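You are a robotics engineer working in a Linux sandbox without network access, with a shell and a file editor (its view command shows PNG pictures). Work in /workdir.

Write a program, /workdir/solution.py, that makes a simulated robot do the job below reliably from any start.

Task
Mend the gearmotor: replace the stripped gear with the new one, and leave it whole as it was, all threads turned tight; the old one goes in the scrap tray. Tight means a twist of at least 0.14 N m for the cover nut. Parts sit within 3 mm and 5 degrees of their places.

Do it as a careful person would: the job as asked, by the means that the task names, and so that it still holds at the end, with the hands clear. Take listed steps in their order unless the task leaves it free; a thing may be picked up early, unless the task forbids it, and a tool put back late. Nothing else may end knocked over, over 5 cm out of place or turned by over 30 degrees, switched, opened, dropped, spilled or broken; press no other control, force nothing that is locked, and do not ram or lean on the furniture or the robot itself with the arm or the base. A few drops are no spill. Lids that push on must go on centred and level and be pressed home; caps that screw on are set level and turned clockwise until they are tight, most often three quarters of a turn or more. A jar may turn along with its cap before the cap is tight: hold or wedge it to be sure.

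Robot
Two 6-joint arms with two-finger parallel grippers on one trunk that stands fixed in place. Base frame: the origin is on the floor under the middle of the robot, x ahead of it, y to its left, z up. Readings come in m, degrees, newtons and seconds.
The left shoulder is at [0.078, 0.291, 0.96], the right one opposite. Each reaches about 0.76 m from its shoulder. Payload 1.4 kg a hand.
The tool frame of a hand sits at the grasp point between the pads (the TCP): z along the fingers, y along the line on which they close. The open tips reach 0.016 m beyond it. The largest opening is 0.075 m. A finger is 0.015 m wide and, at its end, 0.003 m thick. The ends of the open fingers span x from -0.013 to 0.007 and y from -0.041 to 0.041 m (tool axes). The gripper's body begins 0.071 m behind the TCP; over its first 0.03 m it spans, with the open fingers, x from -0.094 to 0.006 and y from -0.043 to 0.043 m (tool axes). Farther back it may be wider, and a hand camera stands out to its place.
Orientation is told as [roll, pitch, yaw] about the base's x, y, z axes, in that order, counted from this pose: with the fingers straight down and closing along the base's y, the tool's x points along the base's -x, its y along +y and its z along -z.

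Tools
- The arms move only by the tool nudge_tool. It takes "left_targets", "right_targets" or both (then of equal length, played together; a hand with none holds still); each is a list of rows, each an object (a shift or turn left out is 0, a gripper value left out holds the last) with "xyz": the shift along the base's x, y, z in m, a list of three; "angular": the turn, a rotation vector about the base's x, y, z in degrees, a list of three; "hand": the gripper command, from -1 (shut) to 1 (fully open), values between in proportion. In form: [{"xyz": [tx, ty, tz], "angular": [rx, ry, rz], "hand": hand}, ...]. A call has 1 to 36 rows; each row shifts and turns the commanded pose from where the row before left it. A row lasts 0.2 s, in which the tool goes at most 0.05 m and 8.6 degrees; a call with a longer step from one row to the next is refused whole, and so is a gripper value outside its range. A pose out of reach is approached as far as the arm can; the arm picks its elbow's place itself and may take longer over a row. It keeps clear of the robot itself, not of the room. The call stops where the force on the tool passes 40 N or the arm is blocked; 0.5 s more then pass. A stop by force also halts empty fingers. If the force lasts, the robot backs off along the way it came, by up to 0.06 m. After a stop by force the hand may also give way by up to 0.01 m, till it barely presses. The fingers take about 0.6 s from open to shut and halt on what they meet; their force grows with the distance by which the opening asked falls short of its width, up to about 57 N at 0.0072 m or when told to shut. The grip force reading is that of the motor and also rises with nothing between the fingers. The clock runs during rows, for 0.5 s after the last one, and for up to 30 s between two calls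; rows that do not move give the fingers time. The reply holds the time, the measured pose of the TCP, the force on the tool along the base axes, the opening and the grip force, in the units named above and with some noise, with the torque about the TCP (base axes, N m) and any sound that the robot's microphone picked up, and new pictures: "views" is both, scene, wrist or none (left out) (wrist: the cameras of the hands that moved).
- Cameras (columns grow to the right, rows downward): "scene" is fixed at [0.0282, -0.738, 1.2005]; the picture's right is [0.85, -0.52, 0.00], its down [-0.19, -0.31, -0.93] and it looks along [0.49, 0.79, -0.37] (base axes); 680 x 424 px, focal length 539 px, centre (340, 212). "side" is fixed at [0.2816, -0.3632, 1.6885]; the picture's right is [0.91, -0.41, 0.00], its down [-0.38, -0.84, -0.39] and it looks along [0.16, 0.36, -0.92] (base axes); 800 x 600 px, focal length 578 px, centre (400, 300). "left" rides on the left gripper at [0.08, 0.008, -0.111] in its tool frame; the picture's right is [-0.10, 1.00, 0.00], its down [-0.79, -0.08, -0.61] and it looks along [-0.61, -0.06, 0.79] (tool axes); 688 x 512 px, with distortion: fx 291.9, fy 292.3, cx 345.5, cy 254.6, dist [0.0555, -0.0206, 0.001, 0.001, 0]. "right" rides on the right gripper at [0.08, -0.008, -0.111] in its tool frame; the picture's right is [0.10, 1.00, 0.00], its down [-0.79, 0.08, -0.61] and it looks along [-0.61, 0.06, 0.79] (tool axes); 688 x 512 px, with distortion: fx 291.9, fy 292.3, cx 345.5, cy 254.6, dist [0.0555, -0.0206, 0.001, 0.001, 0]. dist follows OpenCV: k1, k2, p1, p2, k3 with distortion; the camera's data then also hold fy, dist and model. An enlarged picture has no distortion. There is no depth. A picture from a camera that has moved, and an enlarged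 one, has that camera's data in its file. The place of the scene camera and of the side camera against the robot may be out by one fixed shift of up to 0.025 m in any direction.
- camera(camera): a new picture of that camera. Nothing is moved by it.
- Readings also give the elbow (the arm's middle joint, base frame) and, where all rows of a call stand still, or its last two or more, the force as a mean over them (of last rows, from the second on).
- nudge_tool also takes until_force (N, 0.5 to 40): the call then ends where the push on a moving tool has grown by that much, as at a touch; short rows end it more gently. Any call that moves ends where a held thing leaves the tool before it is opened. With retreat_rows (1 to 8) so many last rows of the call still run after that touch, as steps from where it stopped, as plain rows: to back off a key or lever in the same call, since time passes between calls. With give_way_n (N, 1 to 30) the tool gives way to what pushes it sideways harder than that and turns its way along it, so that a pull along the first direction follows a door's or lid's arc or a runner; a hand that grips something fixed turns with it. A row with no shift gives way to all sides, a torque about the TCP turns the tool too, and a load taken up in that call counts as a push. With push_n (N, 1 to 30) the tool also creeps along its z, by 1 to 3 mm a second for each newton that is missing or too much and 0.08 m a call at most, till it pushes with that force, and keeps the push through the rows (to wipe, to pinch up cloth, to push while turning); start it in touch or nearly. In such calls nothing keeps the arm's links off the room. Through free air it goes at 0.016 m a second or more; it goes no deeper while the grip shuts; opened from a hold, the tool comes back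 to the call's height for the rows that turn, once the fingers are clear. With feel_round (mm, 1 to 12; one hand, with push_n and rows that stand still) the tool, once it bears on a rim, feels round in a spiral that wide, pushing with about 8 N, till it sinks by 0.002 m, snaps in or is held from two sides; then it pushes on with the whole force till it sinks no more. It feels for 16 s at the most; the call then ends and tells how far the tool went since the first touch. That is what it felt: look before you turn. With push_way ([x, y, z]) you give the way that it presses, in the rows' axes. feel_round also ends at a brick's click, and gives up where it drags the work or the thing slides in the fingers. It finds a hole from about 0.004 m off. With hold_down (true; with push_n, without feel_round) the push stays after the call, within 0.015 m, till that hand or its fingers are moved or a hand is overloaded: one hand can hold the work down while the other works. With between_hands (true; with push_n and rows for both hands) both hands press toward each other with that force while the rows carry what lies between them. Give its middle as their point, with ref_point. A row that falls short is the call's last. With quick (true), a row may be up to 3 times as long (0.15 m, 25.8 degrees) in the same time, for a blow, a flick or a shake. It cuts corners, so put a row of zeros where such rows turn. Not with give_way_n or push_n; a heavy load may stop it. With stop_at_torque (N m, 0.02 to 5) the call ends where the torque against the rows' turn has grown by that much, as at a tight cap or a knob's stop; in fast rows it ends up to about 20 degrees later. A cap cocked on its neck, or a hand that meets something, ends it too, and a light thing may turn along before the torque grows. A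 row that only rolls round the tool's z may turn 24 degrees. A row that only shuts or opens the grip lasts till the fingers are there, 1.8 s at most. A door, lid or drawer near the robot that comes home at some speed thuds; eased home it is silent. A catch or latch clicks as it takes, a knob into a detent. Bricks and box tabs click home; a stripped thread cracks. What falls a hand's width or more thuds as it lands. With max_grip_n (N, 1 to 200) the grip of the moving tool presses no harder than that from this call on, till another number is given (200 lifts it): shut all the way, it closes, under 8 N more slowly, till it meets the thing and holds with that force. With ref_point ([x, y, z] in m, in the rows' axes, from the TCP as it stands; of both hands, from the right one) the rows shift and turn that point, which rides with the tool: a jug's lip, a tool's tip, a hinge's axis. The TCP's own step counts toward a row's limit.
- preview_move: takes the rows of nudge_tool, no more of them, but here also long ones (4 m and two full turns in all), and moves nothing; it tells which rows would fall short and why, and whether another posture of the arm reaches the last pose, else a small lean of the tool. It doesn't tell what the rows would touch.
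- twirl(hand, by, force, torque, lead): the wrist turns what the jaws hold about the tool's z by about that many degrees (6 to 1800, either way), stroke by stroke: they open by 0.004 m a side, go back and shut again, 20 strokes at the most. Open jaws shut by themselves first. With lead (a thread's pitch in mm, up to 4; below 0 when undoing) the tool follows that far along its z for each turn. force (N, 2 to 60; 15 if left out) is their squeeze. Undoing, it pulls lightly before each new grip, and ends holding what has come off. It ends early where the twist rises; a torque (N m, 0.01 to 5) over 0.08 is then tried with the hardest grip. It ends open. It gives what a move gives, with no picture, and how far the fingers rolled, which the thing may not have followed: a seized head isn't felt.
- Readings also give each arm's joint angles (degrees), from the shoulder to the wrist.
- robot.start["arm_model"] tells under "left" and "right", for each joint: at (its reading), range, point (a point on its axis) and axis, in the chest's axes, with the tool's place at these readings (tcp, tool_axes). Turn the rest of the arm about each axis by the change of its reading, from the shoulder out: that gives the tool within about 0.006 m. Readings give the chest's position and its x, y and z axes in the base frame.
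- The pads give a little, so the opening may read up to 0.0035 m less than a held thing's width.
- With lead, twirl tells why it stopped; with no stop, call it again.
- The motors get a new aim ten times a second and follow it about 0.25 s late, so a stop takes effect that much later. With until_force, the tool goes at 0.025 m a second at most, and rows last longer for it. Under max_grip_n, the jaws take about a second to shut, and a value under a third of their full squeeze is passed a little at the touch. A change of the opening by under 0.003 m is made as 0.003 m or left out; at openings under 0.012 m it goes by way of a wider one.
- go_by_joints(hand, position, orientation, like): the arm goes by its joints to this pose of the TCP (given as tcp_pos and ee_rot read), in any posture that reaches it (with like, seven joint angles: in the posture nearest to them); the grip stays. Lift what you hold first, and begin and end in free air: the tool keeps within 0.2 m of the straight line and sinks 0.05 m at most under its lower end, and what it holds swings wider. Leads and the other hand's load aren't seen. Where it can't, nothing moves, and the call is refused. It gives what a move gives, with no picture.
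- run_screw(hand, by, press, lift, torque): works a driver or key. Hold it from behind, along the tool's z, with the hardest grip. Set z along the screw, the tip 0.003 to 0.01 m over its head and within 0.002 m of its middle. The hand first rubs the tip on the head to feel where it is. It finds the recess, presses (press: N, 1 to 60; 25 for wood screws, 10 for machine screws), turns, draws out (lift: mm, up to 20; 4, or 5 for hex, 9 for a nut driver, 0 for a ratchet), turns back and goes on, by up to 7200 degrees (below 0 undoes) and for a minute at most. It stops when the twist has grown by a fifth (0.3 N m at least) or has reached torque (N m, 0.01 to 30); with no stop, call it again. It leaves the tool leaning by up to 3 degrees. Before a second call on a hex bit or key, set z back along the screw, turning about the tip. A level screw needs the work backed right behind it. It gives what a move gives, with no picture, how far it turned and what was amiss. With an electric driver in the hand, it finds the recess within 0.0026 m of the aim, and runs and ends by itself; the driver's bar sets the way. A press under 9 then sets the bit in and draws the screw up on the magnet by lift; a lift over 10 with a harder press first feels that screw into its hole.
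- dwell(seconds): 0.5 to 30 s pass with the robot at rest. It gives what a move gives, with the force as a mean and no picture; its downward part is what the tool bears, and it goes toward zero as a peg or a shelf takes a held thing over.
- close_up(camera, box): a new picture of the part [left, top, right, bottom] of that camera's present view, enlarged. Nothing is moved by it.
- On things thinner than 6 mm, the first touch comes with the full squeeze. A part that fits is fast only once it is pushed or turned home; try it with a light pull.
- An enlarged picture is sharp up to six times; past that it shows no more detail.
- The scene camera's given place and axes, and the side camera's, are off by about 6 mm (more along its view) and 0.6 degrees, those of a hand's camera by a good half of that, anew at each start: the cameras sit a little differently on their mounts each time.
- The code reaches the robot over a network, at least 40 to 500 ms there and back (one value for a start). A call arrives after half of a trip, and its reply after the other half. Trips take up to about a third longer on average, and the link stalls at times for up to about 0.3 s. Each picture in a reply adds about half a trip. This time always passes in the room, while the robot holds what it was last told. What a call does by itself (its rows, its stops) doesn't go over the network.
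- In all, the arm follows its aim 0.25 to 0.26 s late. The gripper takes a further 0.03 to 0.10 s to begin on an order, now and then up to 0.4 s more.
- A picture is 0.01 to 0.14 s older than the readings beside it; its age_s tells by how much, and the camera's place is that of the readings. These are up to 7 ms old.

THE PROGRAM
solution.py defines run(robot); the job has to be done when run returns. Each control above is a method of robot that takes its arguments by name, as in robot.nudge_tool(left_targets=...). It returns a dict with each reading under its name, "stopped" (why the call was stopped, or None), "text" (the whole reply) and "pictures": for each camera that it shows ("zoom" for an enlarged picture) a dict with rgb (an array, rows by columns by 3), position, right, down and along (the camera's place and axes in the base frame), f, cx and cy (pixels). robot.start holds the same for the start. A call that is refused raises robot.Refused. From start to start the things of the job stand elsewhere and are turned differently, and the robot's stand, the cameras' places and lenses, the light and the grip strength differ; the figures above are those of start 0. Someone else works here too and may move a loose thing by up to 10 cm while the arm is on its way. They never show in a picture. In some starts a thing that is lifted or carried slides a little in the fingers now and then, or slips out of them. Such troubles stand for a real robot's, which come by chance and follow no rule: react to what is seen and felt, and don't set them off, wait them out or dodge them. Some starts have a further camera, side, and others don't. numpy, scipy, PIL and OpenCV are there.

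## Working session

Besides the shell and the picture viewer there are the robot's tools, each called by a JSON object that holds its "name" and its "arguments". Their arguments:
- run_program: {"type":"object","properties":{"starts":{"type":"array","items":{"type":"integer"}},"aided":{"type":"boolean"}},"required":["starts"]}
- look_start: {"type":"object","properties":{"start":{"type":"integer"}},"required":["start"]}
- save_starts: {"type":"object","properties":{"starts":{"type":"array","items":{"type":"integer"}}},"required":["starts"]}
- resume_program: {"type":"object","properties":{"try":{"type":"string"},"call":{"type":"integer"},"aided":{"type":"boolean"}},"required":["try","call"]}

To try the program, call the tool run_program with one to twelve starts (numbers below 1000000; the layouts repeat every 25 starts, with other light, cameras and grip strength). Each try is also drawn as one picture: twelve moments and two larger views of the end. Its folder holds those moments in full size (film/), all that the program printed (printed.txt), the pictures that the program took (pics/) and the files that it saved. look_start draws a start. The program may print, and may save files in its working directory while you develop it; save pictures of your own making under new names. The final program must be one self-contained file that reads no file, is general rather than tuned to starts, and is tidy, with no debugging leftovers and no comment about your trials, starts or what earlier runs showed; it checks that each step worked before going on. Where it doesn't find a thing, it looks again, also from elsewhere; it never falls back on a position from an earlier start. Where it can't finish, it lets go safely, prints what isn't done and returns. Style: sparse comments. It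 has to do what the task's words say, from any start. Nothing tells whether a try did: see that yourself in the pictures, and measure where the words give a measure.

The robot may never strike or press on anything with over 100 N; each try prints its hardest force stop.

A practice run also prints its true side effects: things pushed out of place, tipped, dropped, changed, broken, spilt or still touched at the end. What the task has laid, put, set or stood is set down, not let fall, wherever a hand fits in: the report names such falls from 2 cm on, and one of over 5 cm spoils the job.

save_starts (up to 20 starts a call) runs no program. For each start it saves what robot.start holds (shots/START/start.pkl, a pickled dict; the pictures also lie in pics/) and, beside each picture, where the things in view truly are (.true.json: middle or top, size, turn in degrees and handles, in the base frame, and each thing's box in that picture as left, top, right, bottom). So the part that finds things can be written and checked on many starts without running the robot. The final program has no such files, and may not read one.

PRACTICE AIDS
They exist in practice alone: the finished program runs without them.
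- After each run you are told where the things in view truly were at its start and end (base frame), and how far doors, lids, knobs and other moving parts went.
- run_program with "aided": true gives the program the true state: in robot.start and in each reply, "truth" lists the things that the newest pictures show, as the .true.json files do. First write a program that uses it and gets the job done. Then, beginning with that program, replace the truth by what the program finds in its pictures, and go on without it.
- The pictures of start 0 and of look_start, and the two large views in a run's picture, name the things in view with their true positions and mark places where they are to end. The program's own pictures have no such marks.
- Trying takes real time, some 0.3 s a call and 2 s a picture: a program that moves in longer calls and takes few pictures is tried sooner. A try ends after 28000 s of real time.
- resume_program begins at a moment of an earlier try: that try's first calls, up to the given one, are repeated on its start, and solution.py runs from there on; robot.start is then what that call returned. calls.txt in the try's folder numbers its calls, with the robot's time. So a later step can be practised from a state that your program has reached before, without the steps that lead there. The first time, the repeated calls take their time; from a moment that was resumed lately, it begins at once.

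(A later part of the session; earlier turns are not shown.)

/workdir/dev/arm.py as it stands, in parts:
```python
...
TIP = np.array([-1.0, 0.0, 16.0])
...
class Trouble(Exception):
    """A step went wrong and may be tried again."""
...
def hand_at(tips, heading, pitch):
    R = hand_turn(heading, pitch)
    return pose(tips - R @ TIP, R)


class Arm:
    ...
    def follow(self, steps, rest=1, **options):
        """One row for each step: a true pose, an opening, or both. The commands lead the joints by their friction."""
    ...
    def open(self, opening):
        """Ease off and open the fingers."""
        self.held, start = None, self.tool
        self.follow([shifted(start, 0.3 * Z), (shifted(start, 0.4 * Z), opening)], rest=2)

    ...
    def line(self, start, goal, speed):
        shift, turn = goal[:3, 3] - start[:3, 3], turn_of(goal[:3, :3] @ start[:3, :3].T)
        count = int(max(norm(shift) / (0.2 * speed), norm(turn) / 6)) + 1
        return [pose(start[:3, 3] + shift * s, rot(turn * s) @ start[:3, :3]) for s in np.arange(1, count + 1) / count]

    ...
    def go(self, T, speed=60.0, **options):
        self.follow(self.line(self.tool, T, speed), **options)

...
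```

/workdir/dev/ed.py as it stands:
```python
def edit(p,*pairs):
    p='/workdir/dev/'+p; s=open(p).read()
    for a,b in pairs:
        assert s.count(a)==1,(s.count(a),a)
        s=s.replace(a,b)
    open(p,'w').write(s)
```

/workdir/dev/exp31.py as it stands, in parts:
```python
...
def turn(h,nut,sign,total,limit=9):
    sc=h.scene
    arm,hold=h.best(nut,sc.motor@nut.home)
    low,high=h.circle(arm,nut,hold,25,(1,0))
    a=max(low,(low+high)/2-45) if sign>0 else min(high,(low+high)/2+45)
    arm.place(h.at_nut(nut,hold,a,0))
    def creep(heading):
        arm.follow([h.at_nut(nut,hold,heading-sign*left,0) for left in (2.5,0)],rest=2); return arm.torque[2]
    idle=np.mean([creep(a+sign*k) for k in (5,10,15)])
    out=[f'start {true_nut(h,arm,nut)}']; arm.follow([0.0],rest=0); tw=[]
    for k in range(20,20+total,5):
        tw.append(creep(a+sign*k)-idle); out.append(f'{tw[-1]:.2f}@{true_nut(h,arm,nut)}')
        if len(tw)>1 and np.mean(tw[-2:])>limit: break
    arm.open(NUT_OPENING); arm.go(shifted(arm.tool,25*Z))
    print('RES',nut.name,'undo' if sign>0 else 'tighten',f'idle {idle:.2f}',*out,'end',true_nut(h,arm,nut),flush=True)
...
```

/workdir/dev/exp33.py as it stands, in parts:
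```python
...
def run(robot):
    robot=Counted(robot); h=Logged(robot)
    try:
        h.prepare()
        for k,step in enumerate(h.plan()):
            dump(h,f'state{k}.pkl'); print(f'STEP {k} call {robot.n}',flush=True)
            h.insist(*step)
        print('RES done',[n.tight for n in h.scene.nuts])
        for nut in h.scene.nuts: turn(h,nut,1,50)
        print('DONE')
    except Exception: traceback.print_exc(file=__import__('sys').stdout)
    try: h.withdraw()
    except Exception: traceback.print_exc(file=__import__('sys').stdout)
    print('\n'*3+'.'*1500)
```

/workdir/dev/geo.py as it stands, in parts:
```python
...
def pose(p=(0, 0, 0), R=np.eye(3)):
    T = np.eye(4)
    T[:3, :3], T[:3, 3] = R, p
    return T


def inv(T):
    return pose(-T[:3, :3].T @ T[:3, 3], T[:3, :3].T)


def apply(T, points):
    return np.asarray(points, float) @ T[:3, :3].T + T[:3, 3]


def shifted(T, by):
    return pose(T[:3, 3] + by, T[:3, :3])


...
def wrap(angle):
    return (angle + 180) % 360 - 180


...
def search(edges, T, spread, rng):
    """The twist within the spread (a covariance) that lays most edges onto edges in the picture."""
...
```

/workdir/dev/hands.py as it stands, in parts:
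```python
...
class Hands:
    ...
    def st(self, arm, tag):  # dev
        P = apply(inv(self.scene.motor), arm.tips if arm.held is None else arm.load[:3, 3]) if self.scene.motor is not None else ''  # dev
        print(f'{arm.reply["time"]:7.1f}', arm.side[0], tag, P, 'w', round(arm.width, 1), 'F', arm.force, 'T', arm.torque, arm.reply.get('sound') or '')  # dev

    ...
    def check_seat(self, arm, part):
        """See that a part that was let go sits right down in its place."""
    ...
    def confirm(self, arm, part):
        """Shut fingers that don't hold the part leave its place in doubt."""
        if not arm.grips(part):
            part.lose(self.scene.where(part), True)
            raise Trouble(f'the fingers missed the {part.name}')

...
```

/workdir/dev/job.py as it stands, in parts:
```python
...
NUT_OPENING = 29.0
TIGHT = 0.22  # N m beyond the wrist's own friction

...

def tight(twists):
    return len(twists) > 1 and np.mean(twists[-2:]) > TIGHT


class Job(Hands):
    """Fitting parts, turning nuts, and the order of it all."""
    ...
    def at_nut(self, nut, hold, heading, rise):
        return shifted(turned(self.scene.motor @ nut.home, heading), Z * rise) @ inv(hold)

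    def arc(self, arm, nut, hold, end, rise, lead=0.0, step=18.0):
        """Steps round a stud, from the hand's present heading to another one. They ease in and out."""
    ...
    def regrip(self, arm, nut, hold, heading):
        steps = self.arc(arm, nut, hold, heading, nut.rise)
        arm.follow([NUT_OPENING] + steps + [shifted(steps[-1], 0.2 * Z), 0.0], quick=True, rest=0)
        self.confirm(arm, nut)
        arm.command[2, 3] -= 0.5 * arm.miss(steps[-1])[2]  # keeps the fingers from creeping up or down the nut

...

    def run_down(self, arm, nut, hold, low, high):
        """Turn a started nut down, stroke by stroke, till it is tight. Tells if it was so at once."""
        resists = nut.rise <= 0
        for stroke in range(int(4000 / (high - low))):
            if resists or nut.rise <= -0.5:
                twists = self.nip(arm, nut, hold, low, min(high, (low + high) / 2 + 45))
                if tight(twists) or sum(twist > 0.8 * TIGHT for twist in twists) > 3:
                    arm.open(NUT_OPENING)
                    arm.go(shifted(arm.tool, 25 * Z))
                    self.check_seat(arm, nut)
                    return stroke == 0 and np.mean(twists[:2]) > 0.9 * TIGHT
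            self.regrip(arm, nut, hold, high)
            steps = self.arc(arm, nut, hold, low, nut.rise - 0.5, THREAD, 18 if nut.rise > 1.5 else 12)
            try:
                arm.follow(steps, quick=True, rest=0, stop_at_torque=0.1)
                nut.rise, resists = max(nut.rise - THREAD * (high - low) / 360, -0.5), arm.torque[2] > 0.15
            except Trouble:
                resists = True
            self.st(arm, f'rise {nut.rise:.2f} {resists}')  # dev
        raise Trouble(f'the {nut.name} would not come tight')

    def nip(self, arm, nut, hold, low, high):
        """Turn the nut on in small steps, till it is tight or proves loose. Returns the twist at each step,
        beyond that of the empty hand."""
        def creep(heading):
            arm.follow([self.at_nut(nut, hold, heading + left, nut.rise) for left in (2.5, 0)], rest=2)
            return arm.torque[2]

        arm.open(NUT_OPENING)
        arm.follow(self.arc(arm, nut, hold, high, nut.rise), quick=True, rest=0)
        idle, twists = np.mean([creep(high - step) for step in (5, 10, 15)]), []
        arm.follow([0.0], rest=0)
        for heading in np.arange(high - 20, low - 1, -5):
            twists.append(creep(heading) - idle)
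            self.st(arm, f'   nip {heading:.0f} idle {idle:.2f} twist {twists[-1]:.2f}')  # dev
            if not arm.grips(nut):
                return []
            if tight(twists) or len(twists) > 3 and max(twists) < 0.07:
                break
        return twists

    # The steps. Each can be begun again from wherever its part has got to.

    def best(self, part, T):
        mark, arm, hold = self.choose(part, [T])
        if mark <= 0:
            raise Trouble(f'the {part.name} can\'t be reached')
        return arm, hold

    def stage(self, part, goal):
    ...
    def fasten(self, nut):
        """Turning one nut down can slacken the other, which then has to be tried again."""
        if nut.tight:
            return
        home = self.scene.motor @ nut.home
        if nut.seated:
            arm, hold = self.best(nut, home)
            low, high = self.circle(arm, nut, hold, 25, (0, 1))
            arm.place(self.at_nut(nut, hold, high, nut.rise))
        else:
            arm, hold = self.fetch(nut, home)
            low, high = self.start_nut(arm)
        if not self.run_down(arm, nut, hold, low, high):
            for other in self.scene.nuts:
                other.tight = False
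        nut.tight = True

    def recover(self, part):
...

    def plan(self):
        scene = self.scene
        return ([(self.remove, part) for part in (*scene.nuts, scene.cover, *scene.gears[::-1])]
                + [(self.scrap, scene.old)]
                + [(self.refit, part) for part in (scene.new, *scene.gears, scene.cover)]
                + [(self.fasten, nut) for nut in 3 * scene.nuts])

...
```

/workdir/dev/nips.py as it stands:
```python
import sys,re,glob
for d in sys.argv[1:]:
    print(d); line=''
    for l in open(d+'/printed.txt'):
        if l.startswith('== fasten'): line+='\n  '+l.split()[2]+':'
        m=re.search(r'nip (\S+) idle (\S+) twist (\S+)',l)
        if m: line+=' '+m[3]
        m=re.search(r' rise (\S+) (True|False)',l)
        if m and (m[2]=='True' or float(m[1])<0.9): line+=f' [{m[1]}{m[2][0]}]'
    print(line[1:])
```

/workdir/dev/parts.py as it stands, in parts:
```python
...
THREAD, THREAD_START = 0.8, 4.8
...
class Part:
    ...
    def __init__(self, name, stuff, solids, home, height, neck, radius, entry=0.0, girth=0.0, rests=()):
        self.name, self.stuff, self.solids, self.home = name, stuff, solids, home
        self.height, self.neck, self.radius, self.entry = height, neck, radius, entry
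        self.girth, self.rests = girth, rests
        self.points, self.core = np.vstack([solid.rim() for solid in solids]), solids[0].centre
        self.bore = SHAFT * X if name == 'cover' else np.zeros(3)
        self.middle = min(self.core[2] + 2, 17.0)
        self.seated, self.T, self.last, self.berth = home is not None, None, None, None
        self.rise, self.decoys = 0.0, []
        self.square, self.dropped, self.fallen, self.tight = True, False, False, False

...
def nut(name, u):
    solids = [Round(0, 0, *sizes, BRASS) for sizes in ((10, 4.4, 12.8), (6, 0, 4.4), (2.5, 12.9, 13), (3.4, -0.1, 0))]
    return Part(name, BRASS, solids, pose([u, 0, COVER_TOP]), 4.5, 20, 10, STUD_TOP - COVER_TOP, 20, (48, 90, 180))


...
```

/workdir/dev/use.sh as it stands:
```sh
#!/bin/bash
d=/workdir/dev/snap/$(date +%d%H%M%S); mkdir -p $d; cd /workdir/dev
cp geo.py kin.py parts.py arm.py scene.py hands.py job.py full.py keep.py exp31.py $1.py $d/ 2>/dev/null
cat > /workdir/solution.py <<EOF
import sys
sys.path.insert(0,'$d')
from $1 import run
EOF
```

```bash
cd /workdir; python dev/nips.py runs/046_* | cut -c1-200; grep -h RES runs/046_start25[0134]/printed.txt | cut -c1-220
```

```text
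runs/046_start250
  first: [0.60F] [0.10F] [0.10T] 0.16 0.23 0.21 0.33
  second: [0.73F] [0.41F] [0.09F] [0.09T] 0.15 0.02 0.06 0.29 0.25
  first: 0.14 0.17 0.14 0.11 0.22 0.26
  second: 0.09 0.16 0.13 0.10 0.05 0.11 0.12 0.11 0.12 0.21 0.14 0.19 0.01 0.05 0.12 0.20 0.16 0.21 0.19 0.26
  first: 0.22 0.34
  second:
runs/046_start251
  first: [0.51F] [0.51T] 0.11 0.17 0.19 0.23 0.23
  second: [0.69F] [0.20F] [0.20T] 0.09 0.14 0.16 0.19 0.22 0.31
  first: 0.08 0.18 0.20 0.25
  second: 0.32 0.33
  first:
  second:
runs/046_start253
  first: [0.69F] [0.20F] [0.20T] 0.18 0.20 0.22 0.19 0.16 0.25 0.30
  second: [0.86F] [0.57F] [0.28F] [0.28T] 0.08 0.10 0.16 0.15 0.20 0.27
  first: 0.26 0.33
  second:
  first:
  second:
runs/046_start254
  first: [0.51F] [0.51T] 0.07 0.13 0.13 0.17 0.19 0.21 0.29
  second: [0.60F] [0.10F] [0.10T] 0.16 0.17 0.22 0.19 0.19 0.21 0.28
  first: 0.20 0.27
  second:
  first:
  second:
runs/046_start257
  first: [0.51F] [0.51T] 0.06 0.08 0.13 0.09 0.13 0.16 0.20 0.26
  second: [0.60F] [0.10F] [0.10T] 0.10 0.12 0.16 0.16 0.27 0.26
  first: 0.25 0.31
  second:
  first:
  second:
runs/046_start258

runs/046_start260
  first: [0.51F] [0.51T] 0.11 0.20 0.19 0.24 0.32
  second: [0.51F] [0.00F] [0.00T] 0.14 0.17 0.21 0.13 0.09 0.17 0.22 0.27
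  first: 0.21 0.15 0.12 0.18 0.22 0.30
  second: 0.17 0.23 0.29
  first:
  second:
runs/046_start261
  first: [0.69F] [0.20F] [0.20T] 0.18 0.16 0.22 0.20 0.19 0.16 0.20 0.25
  second: [0.81F] [0.47F] [0.12F] [0.12T] 0.18 0.11 0.22 0.23
  first: 0.15 0.39
  second:
  first:
  second:
runs/046_start262
  first: [0.51F] [0.51T] 0.12 0.19 0.23 0.24
  second: [0.69F] [0.20F] [0.20T] 0.25 0.34
  first: 0.13 0.14 0.20 0.07 0.13 0.21 0.21 0.30
  second: 0.23 0.29
  first:
  second:
runs/046_start264
  first: [0.87F] [0.40F] [0.40T] 0.15 0.17 0.20 0.29
  second: [0.87F] [0.56F] [0.24F] [0.24T] 0.16 0.15 0.26 0.22
  first: 0.16 0.19 0.23 0.19 0.17 0.19 0.29
  second: 0.23 0.31
  first:
  second:
runs/046_start265
  first: [0.69F] [0.20F] [0.20T] 0.11 0.12 0.17 0.13 0.21 0.22 0.26
  second: [0.86F] [0.57F] [0.28F] [-0.01F] [-0.01T] 0.08 0.11 0.15 0.14 0.21 0.18 0.24 0.25
  first: 0.28 0.30
  second:
  first:
  second:
runs/046_start267
  first: [0.49F] [0.08F] [0.08T] 0.12 0.13 0.28 0.20
  second: [0.42F] [0.42T] 0.17 0.22 0.28
  first: 0.20 0.31
  second:
  first:
  second:
RES met first nut at -90.0
RES met second nut at -90.0
RES left first nut at -169.0
RES left second nut at -152.0
RES met first nut at -169.0
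RES left first nut at 179.0
RES met second nut at -152.0
RES left second nut at 135.0
RES met first nut at 179.0
RES left first nut at 173.0
RES done [True, True]
RES met first nut at 173.0
RES first nut undo idle -0.02 start 173.0 -0.22@175.0 -0.17@-179.0 -0.12@-174.0 -0.10@-169.0 -0.04@-164.0 -0.05@-159.0 0.00@-153.0 0.01@-148.0 -0.02@-143.0 -0.03@-138.0 end -138.0
RES met second nut at 135.0
RES second nut undo idle -0.02 start 135.0 -0.21@137.0 -0.20@138.0 -0.17@138.0 -0.10@139.0 0.01@139.0 -0.12@139.0 -0.23@139.0 -0.31@140.0 -0.20@141.0 -0.18@141.0 end 141.0
RES met first nut at -90.0
RES met second nut at -90.0
RES left first nut at -56.0
RES left second nut at -70.0
RES met first nut at -56.0
RES left first nut at -64.0
RES met second nut at -70.0
RES left second nut at -77.0
RES done [True, True]
RES met first nut at -64.0
RES first nut undo idle -0.03 start -64.0 -0.11@-61.0 -0.13@-57.0 -0.05@-51.0 -0.03@-46.0 -0.03@-41.0 -0.02@-36.0 0.03@-31.0 -0.01@-26.0 -0.00@-21.0 -0.00@-16.0 end -16.0
RES met second nut at -77.0
RES second nut undo idle -0.03 start -77.0 -0.22@-74.0 -0.16@-69.0 -0.15@-63.0 -0.07@-58.0 -0.08@-53.0 0.02@-48.0 -0.03@-42.0 0.02@-37.0 -0.02@-32.0 -0.01@-26.0 end -26.0
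RES met first nut at -90.0
RES met second nut at -90.0
RES left first nut at -174.0
RES left second nut at -43.0
RES met first nut at -174.0
RES left first nut at -178.0
RES done [True, True]
RES met first nut at -178.0
RES first nut undo idle -0.02 start -178.0 -0.23@-175.0 -0.22@-170.0 -0.17@-165.0 -0.15@-160.0 -0.11@-154.0 -0.07@-149.0 -0.04@-144.0 -0.07@-138.0 -0.04@-133.0 0.00@-128.0 end -128.0
RES met second nut at -43.0
RES second nut undo idle -0.00 start -43.0 -0.08@-39.0 -0.06@-34.0 -0.05@-29.0 -0.04@-25.0 -0.03@-20.0 -0.02@-15.0 -0.04@-9.0 -0.01@-5.0 -0.05@0.0 -0.03@5.0 end 5.0
RES met first nut at -90.0
RES met second nut at -90.0
RES left first nut at -58.0
RES left second nut at -128.0
RES met first nut at -58.0
RES left first nut at -65.0
RES done [True, True]
RES met first nut at -65.0
RES first nut undo idle -0.02 start -65.0 -0.15@-62.0 -0.11@-57.0 -0.09@-51.0 -0.03@-46.0 -0.00@-41.0 -0.01@-36.0 -0.03@-30.0 -0.00@-25.0 -0.01@-20.0 0.02@-15.0 end -15.0
RES met second nut at -128.0
RES second nut undo idle -0.02 start -128.0 -0.22@-125.0 -0.18@-120.0 -0.13@-115.0 -0.10@-110.0 -0.14@-105.0 -0.05@-99.0 -0.01@-94.0 -0.03@-89.0 -0.02@-84.0 -0.03@-79.0 end -79.0
```

```bash
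cd /workdir/dev; cp job.py old/job_v11.py; python - <<'E'
import sys; sys.path.insert(0,'/workdir/dev')
from ed import edit
s=open('job.py').read()
a=s.index("    def run_down("); b=s.index("    # The steps. Each can")
new='''    def run_down(self, arm, nut, hold, low, high):
        """Turn a started nut down, stroke by stroke, till it is tight."""
        resists = nut.rise <= 0
        for _ in range(int(4000 / (high - low))):
            twist = self.nip(arm, nut, hold, low, high) if resists or nut.rise <= -0.5 else 0.0
            if twist > TIGHT:
                arm.open(NUT_OPENING)
                arm.go(shifted(arm.tool, 25 * Z))
                return self.check_seat(arm, nut)
            if twist < SNUG:
                self.regrip(arm, nut, hold, high)
                steps = self.arc(arm, nut, hold, low, nut.rise - 0.5, THREAD, 18 if nut.rise > 1.5 else 12)
                try:
                    arm.follow(steps, quick=True, rest=0, stop_at_torque=SNUG)
                    nut.rise, resists = max(nut.rise - THREAD * (high - low) / 360, -0.5), arm.torque[2] > 0.15
                except Trouble:
                    resists = True
                self.st(arm, f'rise {nut.rise:.2f} {resists}')  # dev
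        raise Trouble(f'the {nut.name} would not come tight')

    def nip(self, arm, nut, hold, low, high):
        """Turn the nut on in small steps, till it is firm, the fingers slip on it, or it proves loose.
        Returns the highest twist that it took."""
        def creep(heading):
            arm.follow([self.at_nut(nut, hold, heading + left, nut.rise) for left in (2.5, 0)], rest=2)
            return arm.torque[2]

        hold = hold @ pose(-4 * hold[2, 0] * X)  # leaning fingers have to reach well past the stud, or they work off
        begin = min(high, (low + high) / 2 + 45)
        arm.open(NUT_OPENING)
        arm.follow(self.arc(arm, nut, hold, begin, nut.rise), quick=True, rest=0)
        idle = np.mean([creep(begin - step) for step in (5, 10, 15)])
        arm.follow([0.0], rest=0)
        self.confirm(arm, nut)
        width, twists, peaks = arm.width, [0.0], [0.0]
        for heading in np.arange(begin - 20, low - 1, -5):
            try:
                twists.append(creep(heading) - idle)
            except Trouble:
                print('   nip ended by a stop')  # dev
                break
            peaks.append(max(peaks[-1], np.mean(twists[-2:])))
            self.st(arm, f'   nip {heading:.0f} idle {idle:.2f} twist {twists[-1]:.2f}')  # dev
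            slipped = sum(peak > SNUG for peak in peaks) > 8 or arm.width < width - 0.9
            if peaks[-1] > FIRM or slipped or len(peaks) > 4 and peaks[-1] < SNUG / 2:
                break
        return peaks[-1]

'''
open('job.py','w').write(s[:a]+new+s[b:])
edit('job.py',
("TIGHT = 0.22  # N m beyond the wrist's own friction","SNUG, TIGHT, FIRM = 0.1, 0.19, 0.34  # twists in N m, beyond that of the empty hand"),
('''def tight(twists):
    return len(twists) > 1 and np.mean(twists[-2:]) > TIGHT


''',''),
('''        """Turning one nut down can slacken the other, which then has to be tried again."""
        if nut.tight:
            return
''',''),
('''        if not self.run_down(arm, nut, hold, low, high):
            for other in self.scene.nuts:
                other.tight = False
        nut.tight = True
''','''        self.run_down(arm, nut, hold, low, high)
'''),
('''    def plan(self):
''','''    def plan(self):
        """The nuts are tightened in turns, as each can slacken the other."""
'''))
edit('parts.py',("self.square, self.dropped, self.fallen, self.tight = True, False, False, False","self.square, self.dropped, self.fallen = True, False, False"))
edit('exp31.py',("        if len(tw)>1 and np.mean(tw[-2:])>limit: break","        if len(tw)>1 and np.mean(tw[-2:])>limit: break\n        if sign>0 and 'None' not in out[0]+out[-1] and abs(wrap(float(out[-1].split('@')[1])-float(out[0].split()[1])))>=12: break"))
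edit('exp33.py',("        print('RES done',[n.tight for n in h.scene.nuts])\n","        print('RES done')\n"),("turn(h,nut,1,50)","turn(h,nut,1,45)"))
E
grep -n "tight" job.py parts.py hands.py scene.py; cat > nips.py <<'E'
import sys,re,glob
for d in sys.argv[1:]:
    print(d); line=''; last=None
    for l in open(d+'/printed.txt'):
        if l.startswith('== fasten'): line+='\n  '+l.split()[2][0]+':'; last=None
        if not line: continue
        m=re.search(r'stroke (\w)\w+ (\d+)',l)
        if m: line+=f' {m[1]}{m[2]}'
        m=re.search(r'nip (\S+) idle (\S+) twist (\S+).* w (\S+)',l)
        if m:
            if last is not None and float(m[1])>=last: line+=' |'
            last=float(m[1]); line+=' '+m[3].replace('0.','.')+('w' if float(m[4])<18.1 else '')
        if 'nip ended' in l: line+=' STOP'
        if l.startswith('Trouble'): line+=' TROUBLE'
        m=re.search(r'RES (met|left) .* at (\S+)',l)
        if m: line+=f' <{m[2][:-2]}>'
        if l.startswith('RES done'): break
        m=re.search(r' rise (\S+) (True|False)',l)
        if m and (m[2]=='True'): line+=f' [{m[1]}{m[2][0]}]'
    print(line[1:])
    for l in open(d+'/printed.txt'):
        if ' undo ' in l or l.startswith(('Trouble','Traceback')): print('     ',l.strip()[:170])
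E
python - <<'E'
import sys; sys.path.insert(0,'/workdir/dev')
from job import *
h=inv(hand_at(Z*7.7,0,40)); print(h[2,:3]); h2=h@pose(-4*h[2,0]*X); print(apply(inv(h),TIP),apply(inv(h2),TIP), inv(h)[:3,2])
E
```

```text
job.py:163:        """Turn a started nut down, stroke by stroke, till it is tight."""
job.py:180:        raise Trouble(f'the {nut.name} would not come tight')
job.py:336:        """The nuts are tightened in turns, as each can slacken the other."""
[ 0.64278761  0.         -0.76604444]
[3.55271368e-15 0.00000000e+00 7.70000000e+00] [2.57115044 0.         7.7       ] [ 0.64278761  0.         -0.76604444]
```

```bash
cd /workdir; bash dev/use.sh exp33; cat solution.py; df -h /workdir | tail -1
```

```text
import sys
sys.path.insert(0,'/workdir/dev/snap/29080028')
from exp33 import run
/dev/vda        252G  7.5G   74G  10% /
```

{"name": "run_program", "arguments": {"starts": [300,303,311,314,315,319,323,308,316,317,301,309], "aided": true}}

```text
start 300: the program ran to its end; ended at 1532 s after 788 calls; force stops 0; side effects: none; picture: runs/048_start300/film.png
truly, at the start (base frame, m): new gear middle [0.375, -0.094, 0.747], turned 123.0 degrees; black gear middle [0.51, 0.111, 0.807], turned -90.0 degrees; blue gear middle [0.51, 0.085, 0.814], turned -90.0 degrees; gold gear middle [0.51, 0.058, 0.821], turned -90.0 degrees; output gear middle [0.51, 0.029, 0.839], turned -90.0 degrees; gear cover plate middle [0.51, 0.08, 0.841], turned -90.0 degrees; cover nut middle [0.51, 0.178, 0.845], turned -90.0 degrees; cover nut middle [0.51, -0.018, 0.845], turned -90.0 degrees; stripped gear middle [0.51, 0.137, 0.8], turned -90.0 degrees; scrap tray top [0.51, -0.3, 0.744], turned -90.0 degrees; scrap tray middle [0.51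, -0.3, 0.757], turned -90.0 degrees
truly, at the end (base frame, m): new gear middle [0.51, 0.137, 0.8], turned 61.0 degrees; black gear middle [0.51, 0.111, 0.807], turned -85.0 degrees; blue gear middle [0.51, 0.085, 0.814], turned 93.0 degrees; gold gear middle [0.51, 0.058, 0.821], turned -75.0 degrees; output gear middle [0.51, 0.029, 0.839], turned -97.0 degrees; gear cover plate middle [0.51, 0.08, 0.841], turned -90.0 degrees; cover nut middle [0.51, 0.178, 0.845], turned -6.0 degrees; cover nut middle [0.51, -0.018, 0.845], turned -62.0 degrees; stripped gear middle [0.522, -0.28, 0.751], turned -14.0 degrees; scrap tray top [0.51, -0.3, 0.744], turned -90.0 degrees; scrap tray middle [0.51, -0.3, 0.757], turned -90.0 degrees
  0.77 maha 2.8 dtool [ 0.58 -1.83  1.92] [-0.31 -0.29 -0.15] [ -14.   44.   64.   72.   99. -110.]
   fix left True  0.86 maha 1.9 dtool [1.52 1.22 1.37] [ 0.15 -0.4   0.23] [-16.  44.  64.  73.  80. 108.]
   stroke left 10 -125 95
RES met first nut at -20.0
RES first nut undo idle -0.01 start -20.0 -0.17@-19.0 -0.12@-19.0 -0.17@-18.0 -0.30@-16.0 -0.24@-11.0 -0.25@-6.0 end -6.0
   choose second nut l20:-0.25 l30:0.40 l40:0.40 r20:0.50 r30:0.65 r40:0.55
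   fix right True  0.83 maha 3.5 dtool [-0.72 -0.86  0.95] [-0.11  0.17 -0.1 ] [34. 36. 80. 28. 90.  1.]
   fix right True  0.94 maha 2.5 dtool [-1.22  0.38  0.01] [-0.08  0.04  0.29] [ 28.  58.  39.  71. 119. -76.]
   fix right True  0.91 maha 1.0 dtool [1.22 0.93 0.07] [ 0.18 -0.29  0.  ] [39. 57. 42. 69. 60. 77.]
   stroke right 30 -37 108
RES met second nut at -71.0
RES second nut undo idle 0.00 start -70.0 -0.25@-70.0 -0.32@-69.0 -0.54@-67.0 -0.26@-66.0 -0.20@-65.0 -0.15@-65.0 -0.10@-64.0 -0.23@-64.0 -0.30@-63.0 end -62.0
DONE



............................................................................................................................................................................................................................................................................................................................................................................................................................................................................................................................................................................................................................................................................................................................................................................................................................................................................................................................................................................................................................................................................................................................................................................................................................................................................................................................................................................................................................................................................................................................................................

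start 303: the program ran to its end; ended at 1361 s after 798 calls; force stops 0; side effects: none; picture: runs/048_start303/film.png
truly, at the start (base frame, m): new gear middle [0.382, 0.076, 0.747], turned 103.0 degrees; black gear middle [0.51, 0.161, 0.807], turned -90.0 degrees; blue gear middle [0.51, 0.135, 0.814], turned -90.0 degrees; gold gear middle [0.51, 0.108, 0.821], turned -90.0 degrees; output gear middle [0.51, 0.079, 0.839], turned -90.0 degrees; gear cover plate middle [0.51, 0.13, 0.841], turned -90.0 degrees; cover nut middle [0.51, 0.228, 0.845], turned -90.0 degrees; cover nut middle [0.51, 0.032, 0.845], turned -90.0 degrees; stripped gear middle [0.51, 0.187, 0.8], turned -90.0 degrees; scrap tray top [0.51, -0.25, 0.744], turned -90.0 degrees; scrap tray middle [0.51, -0.25, 0.757], turned -90.0 degrees
truly, at the end (base frame, m): new gear middle [0.51, 0.187, 0.8], turned 43.0 degrees; black gear middle [0.51, 0.161, 0.807], turned -87.0 degrees; blue gear middle [0.51, 0.135, 0.814], turned -23.0 degrees; gold gear middle [0.51, 0.108, 0.821], turned -83.0 degrees; output gear middle [0.51, 0.079, 0.839], turned -90.0 degrees; gear cover plate middle [0.51, 0.129, 0.841], turned -90.0 degrees; cover nut middle [0.51, 0.228, 0.845], turned -175.0 degrees; cover nut middle [0.51, 0.032, 0.845], turned -60.0 degrees; stripped gear middle [0.511, -0.254, 0.751], turned -25.0 degrees; scrap tray top [0.51, -0.25, 0.744], turned -90.0 degrees; scrap tray middle [0.51, -0.25, 0.757], turned -90.0 degrees
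dtool [ 1.17 -1.15  1.79] [-0.2  -0.39 -0.06] [  -8.   46.   62.   77.  100. -110.]
   fix left True  0.91 maha 1.7 dtool [1.93 0.98 1.42] [ 0.11 -0.5   0.18] [-10.  47.  60.  78.  80. 108.]
   stroke left 10 -118 102
RES met first nut at 172.0
RES first nut undo idle -0.01 start 172.0 -0.15@173.0 -0.18@173.0 -0.11@173.0 -0.25@174.0 -0.35@176.0 -0.27@-180.0 -0.24@-175.0 end -175.0
   choose second nut l20:0.25 l30:0.50 l40:0.50 r30:-0.15 r40:0.15
   fix left True  0.89 maha 2.0 dtool [ 0.09  1.8  -2.19] [0.29 0.17 0.19] [-31.  40.  77.  35.  90.  -3.]
   fix left True  0.84 maha 2.2 dtool [-0.91 -0.55  0.03] [-0.18  0.28 -0.18] [-36.  60.  36.  76. 119. -74.]
   fix left True  0.86 maha 1.7 dtool [ 0.69  1.07 -0.73] [ 0.2  -0.09  0.06] [-24.  58.  40.  72.  60.  68.]
   stroke left 30 -95 40
RES met second nut at -65.0
RES second nut undo idle -0.03 start -65.0 0.04@-65.0 -0.13@-65.0 -0.24@-64.0 -0.31@-63.0 -0.29@-62.0 -0.18@-61.0 -0.02@-61.0 -0.11@-61.0 -0.16@-60.0 end -60.0
DONE



.........................................................................................................................................................................................................................................................................................................................................................................................................................................................................................................................................................................................................................................................................................................................................................................................................................................................................................................................................................................................................................................................................................................................................................................................................................................................................................................................................................................................................................................................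...................................................................................................

start 311: the program ran to its end; ended at 1425 s after 819 calls; force stops 0; side effects: none; picture: runs/048_start311/film.png
truly, at the start (base frame, m): new gear middle [0.483, -0.089, 0.747], turned -26.0 degrees; black gear middle [0.51, 0.211, 0.807], turned -90.0 degrees; blue gear middle [0.51, 0.185, 0.814], turned -90.0 degrees; gold gear middle [0.51, 0.158, 0.821], turned -90.0 degrees; output gear middle [0.51, 0.129, 0.839], turned -90.0 degrees; gear cover plate middle [0.51, 0.18, 0.841], turned -90.0 degrees; cover nut middle [0.51, 0.278, 0.845], turned -90.0 degrees; cover nut middle [0.51, 0.082, 0.845], turned -90.0 degrees; stripped gear middle [0.51, 0.237, 0.8], turned -90.0 degrees; scrap tray top [0.51, -0.2, 0.744], turned -90.0 degrees; scrap tray middle [0.51, -0.2, 0.757], turned -90.0 degrees; leaflet middle [0.685, 0.168, 0.873], turned -97.0 degrees
truly, at the end (base frame, m): new gear middle [0.51, 0.237, 0.8], turned -73.0 degrees; black gear middle [0.51, 0.211, 0.807], turned -86.0 degrees; blue gear middle [0.51, 0.185, 0.814], turned -82.0 degrees; gold gear middle [0.51, 0.157, 0.821], turned -85.0 degrees; output gear middle [0.51, 0.129, 0.839], turned -90.0 degrees; gear cover plate middle [0.51, 0.179, 0.841], turned -90.0 degrees; cover nut middle [0.51, 0.278, 0.845], turned -74.0 degrees; cover nut middle [0.51, 0.082, 0.845], turned -112.0 degrees; stripped gear middle [0.511, -0.2, 0.751], turned -25.0 degrees; scrap tray top [0.51, -0.2, 0.744], turned -90.0 degrees; scrap tray middle [0.51, -0.2, 0.757], turned -90.0 degrees
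. 59. 88. -0.]
   fix left True  0.87 maha 1.2 dtool [ 1.51 -0.5   0.85] [-0.05 -0.38 -0.11] [  -1.   43.   66.   74.   98. -110.]
   fix left True  0.84 maha 3.3 dtool [1.54 2.07 1.39] [ 0.37 -0.42  0.07] [ -3.  43.  65.  75.  78. 108.]
   stroke left 10 -112 108
RES met first nut at -86.0
RES first nut undo idle 0.01 start -86.0 -0.35@-84.0 -0.28@-79.0 -0.21@-74.0 end -74.0
   choose second nut l20:0.95 l30:0.80 l40:0.65 r40:-0.10
   fix left True  0.87 maha 2.5 dtool [-1.24  1.56  0.11] [ 0.24  0.29 -0.  ] [-25.  42.  69.  48.  88.  -3.]
   fix left True  0.87 maha 1.4 dtool [ 0.24 -0.89 -0.11] [-0.02 -0.14 -0.1 ] [-28.  57.  41.  80. 109. -88.]
   fix left True  0.81 maha 1.6 dtool [ 0.33  1.32 -0.91] [0.25 0.   0.06] [-22.  55.  45.  76.  68.  77.]
   stroke left 20 -100 55
RES met second nut at -117.0
RES second nut undo idle -0.02 start -117.0 -0.04@-117.0 -0.06@-116.0 -0.20@-116.0 -0.29@-115.0 -0.26@-114.0 -0.20@-113.0 -0.14@-113.0 -0.08@-113.0 -0.07@-112.0 end -112.0
DONE



.........................................................................................................................................................................................................................................................................................................................................................................................................................................................................................................................................................................................................................................................................................................................................................................................................................................................................................................................................................................................................................................................................................................................................................................................................................................................................................................................................................................................................................................................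...................................................................................................

start 314: the program ran to its end; ended at 1320 s after 805 calls; force stops 0; side effects: none; picture: runs/048_start314/film.png
truly, at the start (base frame, m): new gear middle [0.402, 0.024, 0.747], turned 26.0 degrees; black gear middle [0.51, 0.211, 0.807], turned -90.0 degrees; blue gear middle [0.51, 0.185, 0.814], turned -90.0 degrees; gold gear middle [0.51, 0.158, 0.821], turned -90.0 degrees; output gear middle [0.51, 0.129, 0.839], turned -90.0 degrees; gear cover plate middle [0.51, 0.18, 0.841], turned -90.0 degrees; cover nut middle [0.51, 0.278, 0.845], turned -90.0 degrees; cover nut middle [0.51, 0.082, 0.845], turned -90.0 degrees; stripped gear middle [0.51, 0.237, 0.8], turned -90.0 degrees; scrap tray top [0.51, -0.2, 0.744], turned -90.0 degrees; scrap tray middle [0.51, -0.2, 0.757], turned -90.0 degrees
truly, at the end (base frame, m): new gear middle [0.51, 0.237, 0.8], turned -35.0 degrees; black gear middle [0.51, 0.211, 0.807], turned -23.0 degrees; blue gear middle [0.51, 0.185, 0.814], turned -150.0 degrees; gold gear middle [0.51, 0.158, 0.821], turned -24.0 degrees; output gear middle [0.51, 0.129, 0.839], turned -90.0 degrees; gear cover plate middle [0.509, 0.181, 0.841], turned -90.0 degrees; cover nut middle [0.51, 0.278, 0.845], turned -162.0 degrees; cover nut middle [0.51, 0.082, 0.845], turned -130.0 degrees; stripped gear middle [0.509, -0.199, 0.751], turned -62.0 degrees; scrap tray top [0.51, -0.2, 0.744], turned -90.0 degrees; scrap tray middle [0.51, -0.2, 0.757], turned -90.0 degrees
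.3 dtool [ 0.98 -1.02  0.53] [-0.14 -0.26 -0.11] [  -2.   49.   56.   82.  100. -110.]
   fix left True  0.85 maha 1.3 dtool [0.77 1.18 1.44] [ 0.18 -0.27  0.13] [ -4.  50.  55.  83.  81. 103.]
   stroke left 10 -107 108
RES met first nut at -178.0
RES first nut undo idle 0.00 start -178.0 -0.25@-177.0 -0.12@-177.0 -0.08@-177.0 -0.13@-176.0 -0.29@-176.0 -0.32@-172.0 -0.27@-167.0 -0.28@-162.0 end -162.0
   choose second nut l20:0.55 l30:0.60 l40:0.55 r40:-0.05
   fix left True  0.86 maha 1.9 dtool [ 0.76  1.47 -1.19] [ 0.17 -0.02  0.21] [-25.  38.  80.  37.  90.  -3.]
   fix left True  0.86 maha 1.8 dtool [-0.83  0.47 -0.46] [-0.05  0.29 -0.05] [-31.  58.  40.  79. 120. -79.]
   fix left True  0.88 maha 2.1 dtool [-0.95  1.02 -1.5 ] [0.23 0.3  0.03] [-19.  58.  40.  79.  61.  74.]
   stroke left 30 -95 50
RES met second nut at -144.0
RES second nut undo idle -0.01 start -144.0 -0.12@-144.0 -0.04@-144.0 -0.11@-144.0 -0.22@-143.0 -0.30@-141.0 -0.26@-136.0 -0.22@-130.0 end -130.0
DONE



.........................................................................................................................................................................................................................................................................................................................................................................................................................................................................................................................................................................................................................................................................................................................................................................................................................................................................................................................................................................................................................................................................................................................................................................................................................................................................................................................................................................................................................................................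...................................................................................................

start 315: the program ran to its end; ended at 1413 s after 842 calls; force stops 0; side effects: none; picture: runs/048_start315/film.png
truly, at the start (base frame, m): new gear middle [0.446, 0.024, 0.747], turned 9.0 degrees; black gear middle [0.51, 0.111, 0.807], turned -90.0 degrees; blue gear middle [0.51, 0.085, 0.814], turned -90.0 degrees; gold gear middle [0.51, 0.058, 0.821], turned -90.0 degrees; output gear middle [0.51, 0.029, 0.839], turned -90.0 degrees; gear cover plate middle [0.51, 0.08, 0.841], turned -90.0 degrees; cover nut middle [0.51, 0.178, 0.845], turned -90.0 degrees; cover nut middle [0.51, -0.018, 0.845], turned -90.0 degrees; stripped gear middle [0.51, 0.137, 0.8], turned -90.0 degrees; scrap tray top [0.536, -0.174, 0.744], turned -61.0 degrees; scrap tray middle [0.536, -0.174, 0.757], turned -61.0 degrees
truly, at the end (base frame, m): new gear middle [0.51, 0.137, 0.8], turned 10.0 degrees; black gear middle [0.51, 0.111, 0.807], turned -29.0 degrees; blue gear middle [0.51, 0.085, 0.814], turned -84.0 degrees; gold gear middle [0.51, 0.057, 0.821], turned -86.0 degrees; output gear middle [0.51, 0.029, 0.839], turned -105.0 degrees; gear cover plate middle [0.51, 0.08, 0.841], turned -90.0 degrees; cover nut middle [0.51, 0.178, 0.845], turned 178.0 degrees; cover nut middle [0.51, -0.018, 0.845], turned -129.0 degrees; stripped gear middle [0.538, -0.176, 0.751], turned 5.0 degrees; scrap tray top [0.536, -0.174, 0.744], turned -61.0 degrees; scrap tray middle [0.536, -0.174, 0.757], turned -61.0 degrees
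ol [ 0.62 -2.11  2.  ] [-0.36 -0.32 -0.21] [ -14.   46.   60.   76.  100. -109.]
   fix left True  0.86 maha 2.1 dtool [ 2.19 -0.07  1.25] [-0.01 -0.56  0.23] [-16.  47.  60.  76.  81. 113.]
   stroke left 10 -125 95
RES met first nut at 162.0
RES first nut undo idle -0.04 start 162.0 -0.09@163.0 -0.08@163.0 -0.21@164.0 -0.26@164.0 -0.27@168.0 -0.20@173.0 -0.17@178.0 end 178.0
   choose second nut l30:0.25 l40:0.35 r30:0.40 r40:0.40
   fix left True  0.84 maha 3.0 dtool [ 0.59  2.41 -2.41] [0.38 0.13 0.28] [-35.  37.  86.  17.  90.   0.]
   fix left True  0.78 maha 1.1 dtool [ 0.36  0.46 -1.7 ] [ 0.05  0.14 -0.01] [-45.  60.  38.  67. 128. -70.]
   fix left True  0.86 maha 1.1 dtool [ 0.38  0.32 -1.13] [ 0.07 -0.03  0.01] [-27.  58.  43.  63.  52.  68.]
   stroke left 40 -101 29
RES met second nut at -134.0
RES second nut undo idle -0.03 start -134.0 -0.10@-134.0 -0.18@-133.0 -0.26@-132.0 -0.21@-131.0 -0.23@-131.0 -0.12@-130.0 -0.06@-130.0 -0.08@-130.0 -0.17@-129.0 end -129.0
DONE



.........................................................................................................................................................................................................................................................................................................................................................................................................................................................................................................................................................................................................................................................................................................................................................................................................................................................................................................................................................................................................................................................................................................................................................................................................................................................................................................................................................................................................................................................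...................................................................................................

start 319: the program ran to its end; ended at 1273 s after 774 calls; force stops 0; side effects: none; picture: runs/048_start319/film.png
truly, at the start (base frame, m): new gear middle [0.436, 0.145, 0.747], turned -44.0 degrees; black gear middle [0.51, 0.161, 0.807], turned -90.0 degrees; blue gear middle [0.51, 0.135, 0.814], turned -90.0 degrees; gold gear middle [0.51, 0.108, 0.821], turned -90.0 degrees; output gear middle [0.51, 0.079, 0.839], turned -90.0 degrees; gear cover plate middle [0.51, 0.13, 0.841], turned -90.0 degrees; cover nut middle [0.51, 0.228, 0.845], turned -90.0 degrees; cover nut middle [0.51, 0.032, 0.845], turned -90.0 degrees; stripped gear middle [0.51, 0.187, 0.8], turned -90.0 degrees; scrap tray top [0.551, -0.093, 0.744], turned -51.0 degrees; scrap tray middle [0.551, -0.093, 0.757], turned -51.0 degrees
truly, at the end (base frame, m): new gear middle [0.51, 0.187, 0.8], turned -14.0 degrees; black gear middle [0.51, 0.161, 0.807], turned 62.0 degrees; blue gear middle [0.51, 0.135, 0.814], turned -91.0 degrees; gold gear middle [0.51, 0.108, 0.821], turned -26.0 degrees; output gear middle [0.51, 0.079, 0.839], turned -91.0 degrees; gear cover plate middle [0.51, 0.131, 0.841], turned -90.0 degrees; cover nut middle [0.51, 0.228, 0.845], turned -120.0 degrees; cover nut middle [0.51, 0.032, 0.845], turned -117.0 degrees; stripped gear middle [0.557, -0.09, 0.751], turned -59.0 degrees; scrap tray top [0.551, -0.093, 0.744], turned -51.0 degrees
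 [-8. 45. 62. 64. 88.  1.]
   fix left True  0.84 maha 1.6 dtool [ 1.03 -1.37  1.39] [-0.22 -0.33 -0.14] [  -7.   47.   60.   78.   98. -110.]
   fix left True  0.82 maha 2.7 dtool [2.38 1.23 1.19] [ 0.08 -0.57  0.31] [ -9.  48.  58.  81.  80. 113.]
   stroke left 10 -123 102
RES met first nut at -133.0
RES first nut undo idle -0.02 start -133.0 -0.15@-133.0 -0.09@-132.0 -0.20@-130.0 -0.07@-125.0 -0.07@-120.0 end -120.0
   choose second nut l20:0.15 l30:0.50 l40:0.50 r30:0.10 r40:0.25
   fix left True  0.81 maha 1.8 dtool [ 0.11  1.87 -1.8 ] [0.27 0.16 0.23] [-30.  41.  75.  37.  88.   0.]
   fix left True  0.81 maha 2.3 dtool [-1.02 -0.32 -0.56] [-0.09  0.34 -0.21] [-35.  57.  42.  71. 117. -68.]
   fix left True  0.89 maha 1.1 dtool [ 0.51  0.61 -1.12] [ 0.12 -0.04 -0.  ] [-24.  60.  38.  74.  60.  68.]
   stroke left 30 -95 35
RES met second nut at -131.0
RES second nut undo idle -0.01 start -131.0 -0.08@-131.0 -0.22@-130.0 -0.31@-127.0 -0.28@-122.0 -0.19@-117.0 end -117.0
DONE



.........................................................................................................................................................................................................................................................................................................................................................................................................................................................................................................................................................................................................................................................................................................................................................................................................................................................................................................................................................................................................................................................................................................................................................................................................................................................................................................................................................................................................................................................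...................................................................................................

start 323: the program ran to its end; ended at 1402 s after 807 calls; force stops 0; side effects: none; picture: runs/048_start323/film.png
truly, at the start (base frame, m): new gear middle [0.45, -0.101, 0.752], turned 2.0 degrees; black gear middle [0.51, 0.061, 0.807], turned -90.0 degrees; blue gear middle [0.51, 0.035, 0.814], turned -90.0 degrees; gold gear middle [0.51, 0.008, 0.821], turned -90.0 degrees; output gear middle [0.51, -0.021, 0.839], turned -90.0 degrees; gear cover plate middle [0.51, 0.03, 0.841], turned -90.0 degrees; cover nut middle [0.51, 0.128, 0.845], turned -90.0 degrees; cover nut middle [0.51, -0.068, 0.845], turned -90.0 degrees; stripped gear middle [0.51, 0.087, 0.8], turned -90.0 degrees; scrap tray top [0.51, -0.35, 0.744], turned -90.0 degrees; scrap tray middle [0.51, -0.35, 0.757], turned -90.0 degrees
truly, at the end (base frame, m): new gear middle [0.51, 0.087, 0.8], turned -58.0 degrees; black gear middle [0.51, 0.061, 0.807], turned -25.0 degrees; blue gear middle [0.51, 0.035, 0.814], turned -47.0 degrees; gold gear middle [0.51, 0.008, 0.821], turned 145.0 degrees; output gear middle [0.51, -0.021, 0.839], turned -90.0 degrees; gear cover plate middle [0.51, 0.031, 0.841], turned -90.0 degrees; cover nut middle [0.51, 0.128, 0.845], turned -97.0 degrees; cover nut middle [0.51, -0.068, 0.845], turned -84.0 degrees; stripped gear middle [0.511, -0.353, 0.751], turned -106.0 degrees; scrap tray top [0.51, -0.35, 0.744], turned -90.0 degrees; scrap tray middle [0.51, -0.35, 0.757], turned -90.0 degrees
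0.  52.  51.  68.  90.  -3.]
   fix left True  0.83 maha 2.8 dtool [ 0.86 -1.44  1.67] [-0.38 -0.27  0.13] [ -19.   53.   48.   81.   99. -105.]
   fix left True  0.81 maha 2.1 dtool [1.24 1.74 0.12] [ 0.28 -0.24  0.09] [-22.  54.  47.  80.  80.  93.]
   stroke left 10 -115 80
RES met first nut at -113.0
RES first nut undo idle -0.01 start -113.0 -0.08@-113.0 -0.13@-113.0 -0.30@-112.0 -0.29@-108.0 -0.26@-103.0 -0.22@-98.0 end -98.0
   choose second nut l40:0.05 r20:0.65 r30:0.70 r40:0.60
   fix right True  0.85 maha 3.2 dtool [-1.04 -0.67  0.3 ] [-0.04  0.24 -0.18] [28. 36. 81. 33. 88.  1.]
   fix right True  0.93 maha 0.6 dtool [0.8  0.59 0.93] [ 0.07 -0.3   0.11] [ 22.  58.  41.  77. 118. -79.]
   fix right True  0.84 maha 0.6 dtool [ 0.17  0.68 -0.42] [ 0.15 -0.03 -0.02] [34. 56. 44. 74. 58. 80.]
   stroke right 30 -47 103
RES met second nut at -96.0
RES second nut undo idle -0.04 start -96.0 -0.07@-96.0 -0.04@-96.0 -0.14@-95.0 -0.28@-93.0 -0.24@-89.0 -0.21@-84.0 end -84.0
DONE



.........................................................................................................................................................................................................................................................................................................................................................................................................................................................................................................................................................................................................................................................................................................................................................................................................................................................................................................................................................................................................................................................................................................................................................................................................................................................................................................................................................................................................................................................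...................................................................................................

start 308: the program ran to its end; ended at 1253 s after 736 calls; force stops 0; side effects: none; picture: runs/048_start308/film.png
truly, at the start (base frame, m): new gear middle [0.355, -0.19, 0.747], turned -11.0 degrees; black gear middle [0.41, 0.161, 0.807], turned -90.0 degrees; blue gear middle [0.41, 0.135, 0.814], turned -90.0 degrees; gold gear middle [0.41, 0.108, 0.821], turned -90.0 degrees; output gear middle [0.41, 0.079, 0.839], turned -90.0 degrees; gear cover plate middle [0.41, 0.13, 0.841], turned -90.0 degrees; cover nut middle [0.41, 0.228, 0.845], turned -90.0 degrees; cover nut middle [0.41, 0.032, 0.845], turned -90.0 degrees; stripped gear middle [0.41, 0.187, 0.8], turned -90.0 degrees; scrap tray top [0.439, -0.075, 0.744], turned -71.0 degrees; scrap tray middle [0.439, -0.075, 0.757], turned -71.0 degrees; leaflet middle [0.687, 0.143, 0.873], turned -81.0 degrees
truly, at the end (base frame, m): new gear middle [0.41, 0.187, 0.8], turned -25.0 degrees; black gear middle [0.41, 0.161, 0.807], turned -80.0 degrees; blue gear middle [0.41, 0.135, 0.814], turned -92.0 degrees; gold gear middle [0.41, 0.108, 0.821], turned -83.0 degrees; output gear middle [0.41, 0.079, 0.839], turned -90.0 degrees; gear cover plate middle [0.41, 0.131, 0.841], turned -90.0 degrees; cover nut middle [0.41, 0.228, 0.845], turned -5.0 degrees; cover nut middle [0.41, 0.032, 0.845], turned -116.0 degrees; stripped gear middle [0.438, -0.077, 0.751], turned -161.0 degrees; scrap tray top [0.439, -0.075, 0.744], turned -71.0 degrees; scrap tray middle [0.439, -0.075, 0.757], turned -71.0 degrees
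maha 0.8 dtool [ 0.33 -0.38  1.03] [-0.13 -0.11  0.08] [  -6.   23.  100.   61.   91. -110.]
   fix left True  0.9 maha 0.6 dtool [ 0.64 -0.73  0.17] [-0.2  -0.12 -0.05] [-18.  23. 100.  62.  90. 113.]
   stroke left 0 -131 104
RES met first nut at -18.0
RES first nut undo idle 0.00 start -18.0 -0.11@-18.0 -0.20@-17.0 -0.27@-16.0 -0.24@-11.0 -0.18@-5.0 end -5.0
   choose second nut l0:0.20 l10:1.65 l20:1.30 l30:1.00 l40:0.80 r0:-0.10 r10:1.25 r20:1.10 r30:0.90 r40:0.70
   fix left True  0.87 maha 0.6 dtool [-0.3   0.93 -0.23] [0.14 0.13 0.12] [-37.  44.  66.  64.  91.   1.]
   fix left True  0.83 maha 2.6 dtool [ 0.37 -0.9   2.13] [-0.24 -0.2  -0.09] [ -36.   45.   63.   80.  101. -109.]
   fix left True  0.87 maha 2.7 dtool [1.34 1.06 0.37] [ 0.18 -0.3  -0.14] [-37.  46.  62.  80.  81. 110.]
   stroke left 10 -148 72
RES met second nut at -128.0
RES second nut undo idle 0.01 start -128.0 -0.07@-128.0 -0.12@-128.0 -0.24@-127.0 -0.31@-126.0 -0.27@-121.0 -0.27@-116.0 end -116.0
DONE



.........................................................................................................................................................................................................................................................................................................................................................................................................................................................................................................................................................................................................................................................................................................................................................................................................................................................................................................................................................................................................................................................................................................................................................................................................................................................................................................................................................................................................................................................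...................................................................................................

start 316: the program ran to its end; ended at 1314 s after 865 calls; force stops 0; side effects: none; picture: runs/048_start316/film.png
truly, at the start (base frame, m): new gear middle [0.472, -0.338, 0.751], turned 100.0 degrees; black gear middle [0.51, -0.211, 0.807], turned -135.0 degrees; blue gear middle [0.491, -0.23, 0.814], turned -135.0 degrees; gold gear middle [0.472, -0.249, 0.821], turned -135.0 degrees; output gear middle [0.452, -0.269, 0.839], turned -135.0 degrees; gear cover plate middle [0.488, -0.233, 0.841], turned -135.0 degrees; cover nut middle [0.557, -0.164, 0.845], turned -135.0 degrees; cover nut middle [0.419, -0.302, 0.845], turned -135.0 degrees; stripped gear middle [0.528, -0.193, 0.8], turned -135.0 degrees; scrap tray top [0.219, -0.502, 0.744], turned -135.0 degrees; scrap tray middle [0.219, -0.502, 0.757], turned -135.0 degrees; leaflet middle [0.649, -0.478, 0.873], turned -149.0 degrees
truly, at the end (base frame, m): new gear middle [0.528, -0.193, 0.8], turned -141.0 degrees; black gear middle [0.51, -0.211, 0.807], turned -143.0 degrees; blue gear middle [0.491, -0.23, 0.814], turned 160.0 degrees; gold gear middle [0.472, -0.249, 0.821], turned -141.0 degrees; output gear middle [0.452, -0.269, 0.839], turned -135.0 degrees; gear cover plate middle [0.488, -0.233, 0.841], turned -135.0 degrees; cover nut middle [0.557, -0.164, 0.845], turned -52.0 degrees; cover nut middle [0.419, -0.302, 0.845], turned -71.0 degrees; stripped gear middle [0.198, -0.518, 0.751], turned -97.0 degrees; scrap tray top [0.219, -0.502, 0.744], turned -135.0 degrees; scrap tray middle [0.219, -0.502, 0.757], turned -135.0 degrees; leaflet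 middle [0.649, -0.478, 0.873], turned -149.0 degrees
 True  0.82 maha 5.6 dtool [-1.03 -1.4  -0.29] [-0.32  0.18  0.23] [ 13.  58.  37.  77. 111. -82.]
   fix right True  0.89 maha 1.8 dtool [-0.21 -0.24 -1.77] [ 0.05  0.19 -0.02] [18. 57. 40. 75. 72. 77.]
   stroke right 20 -59 96
RES met first nut at -64.0
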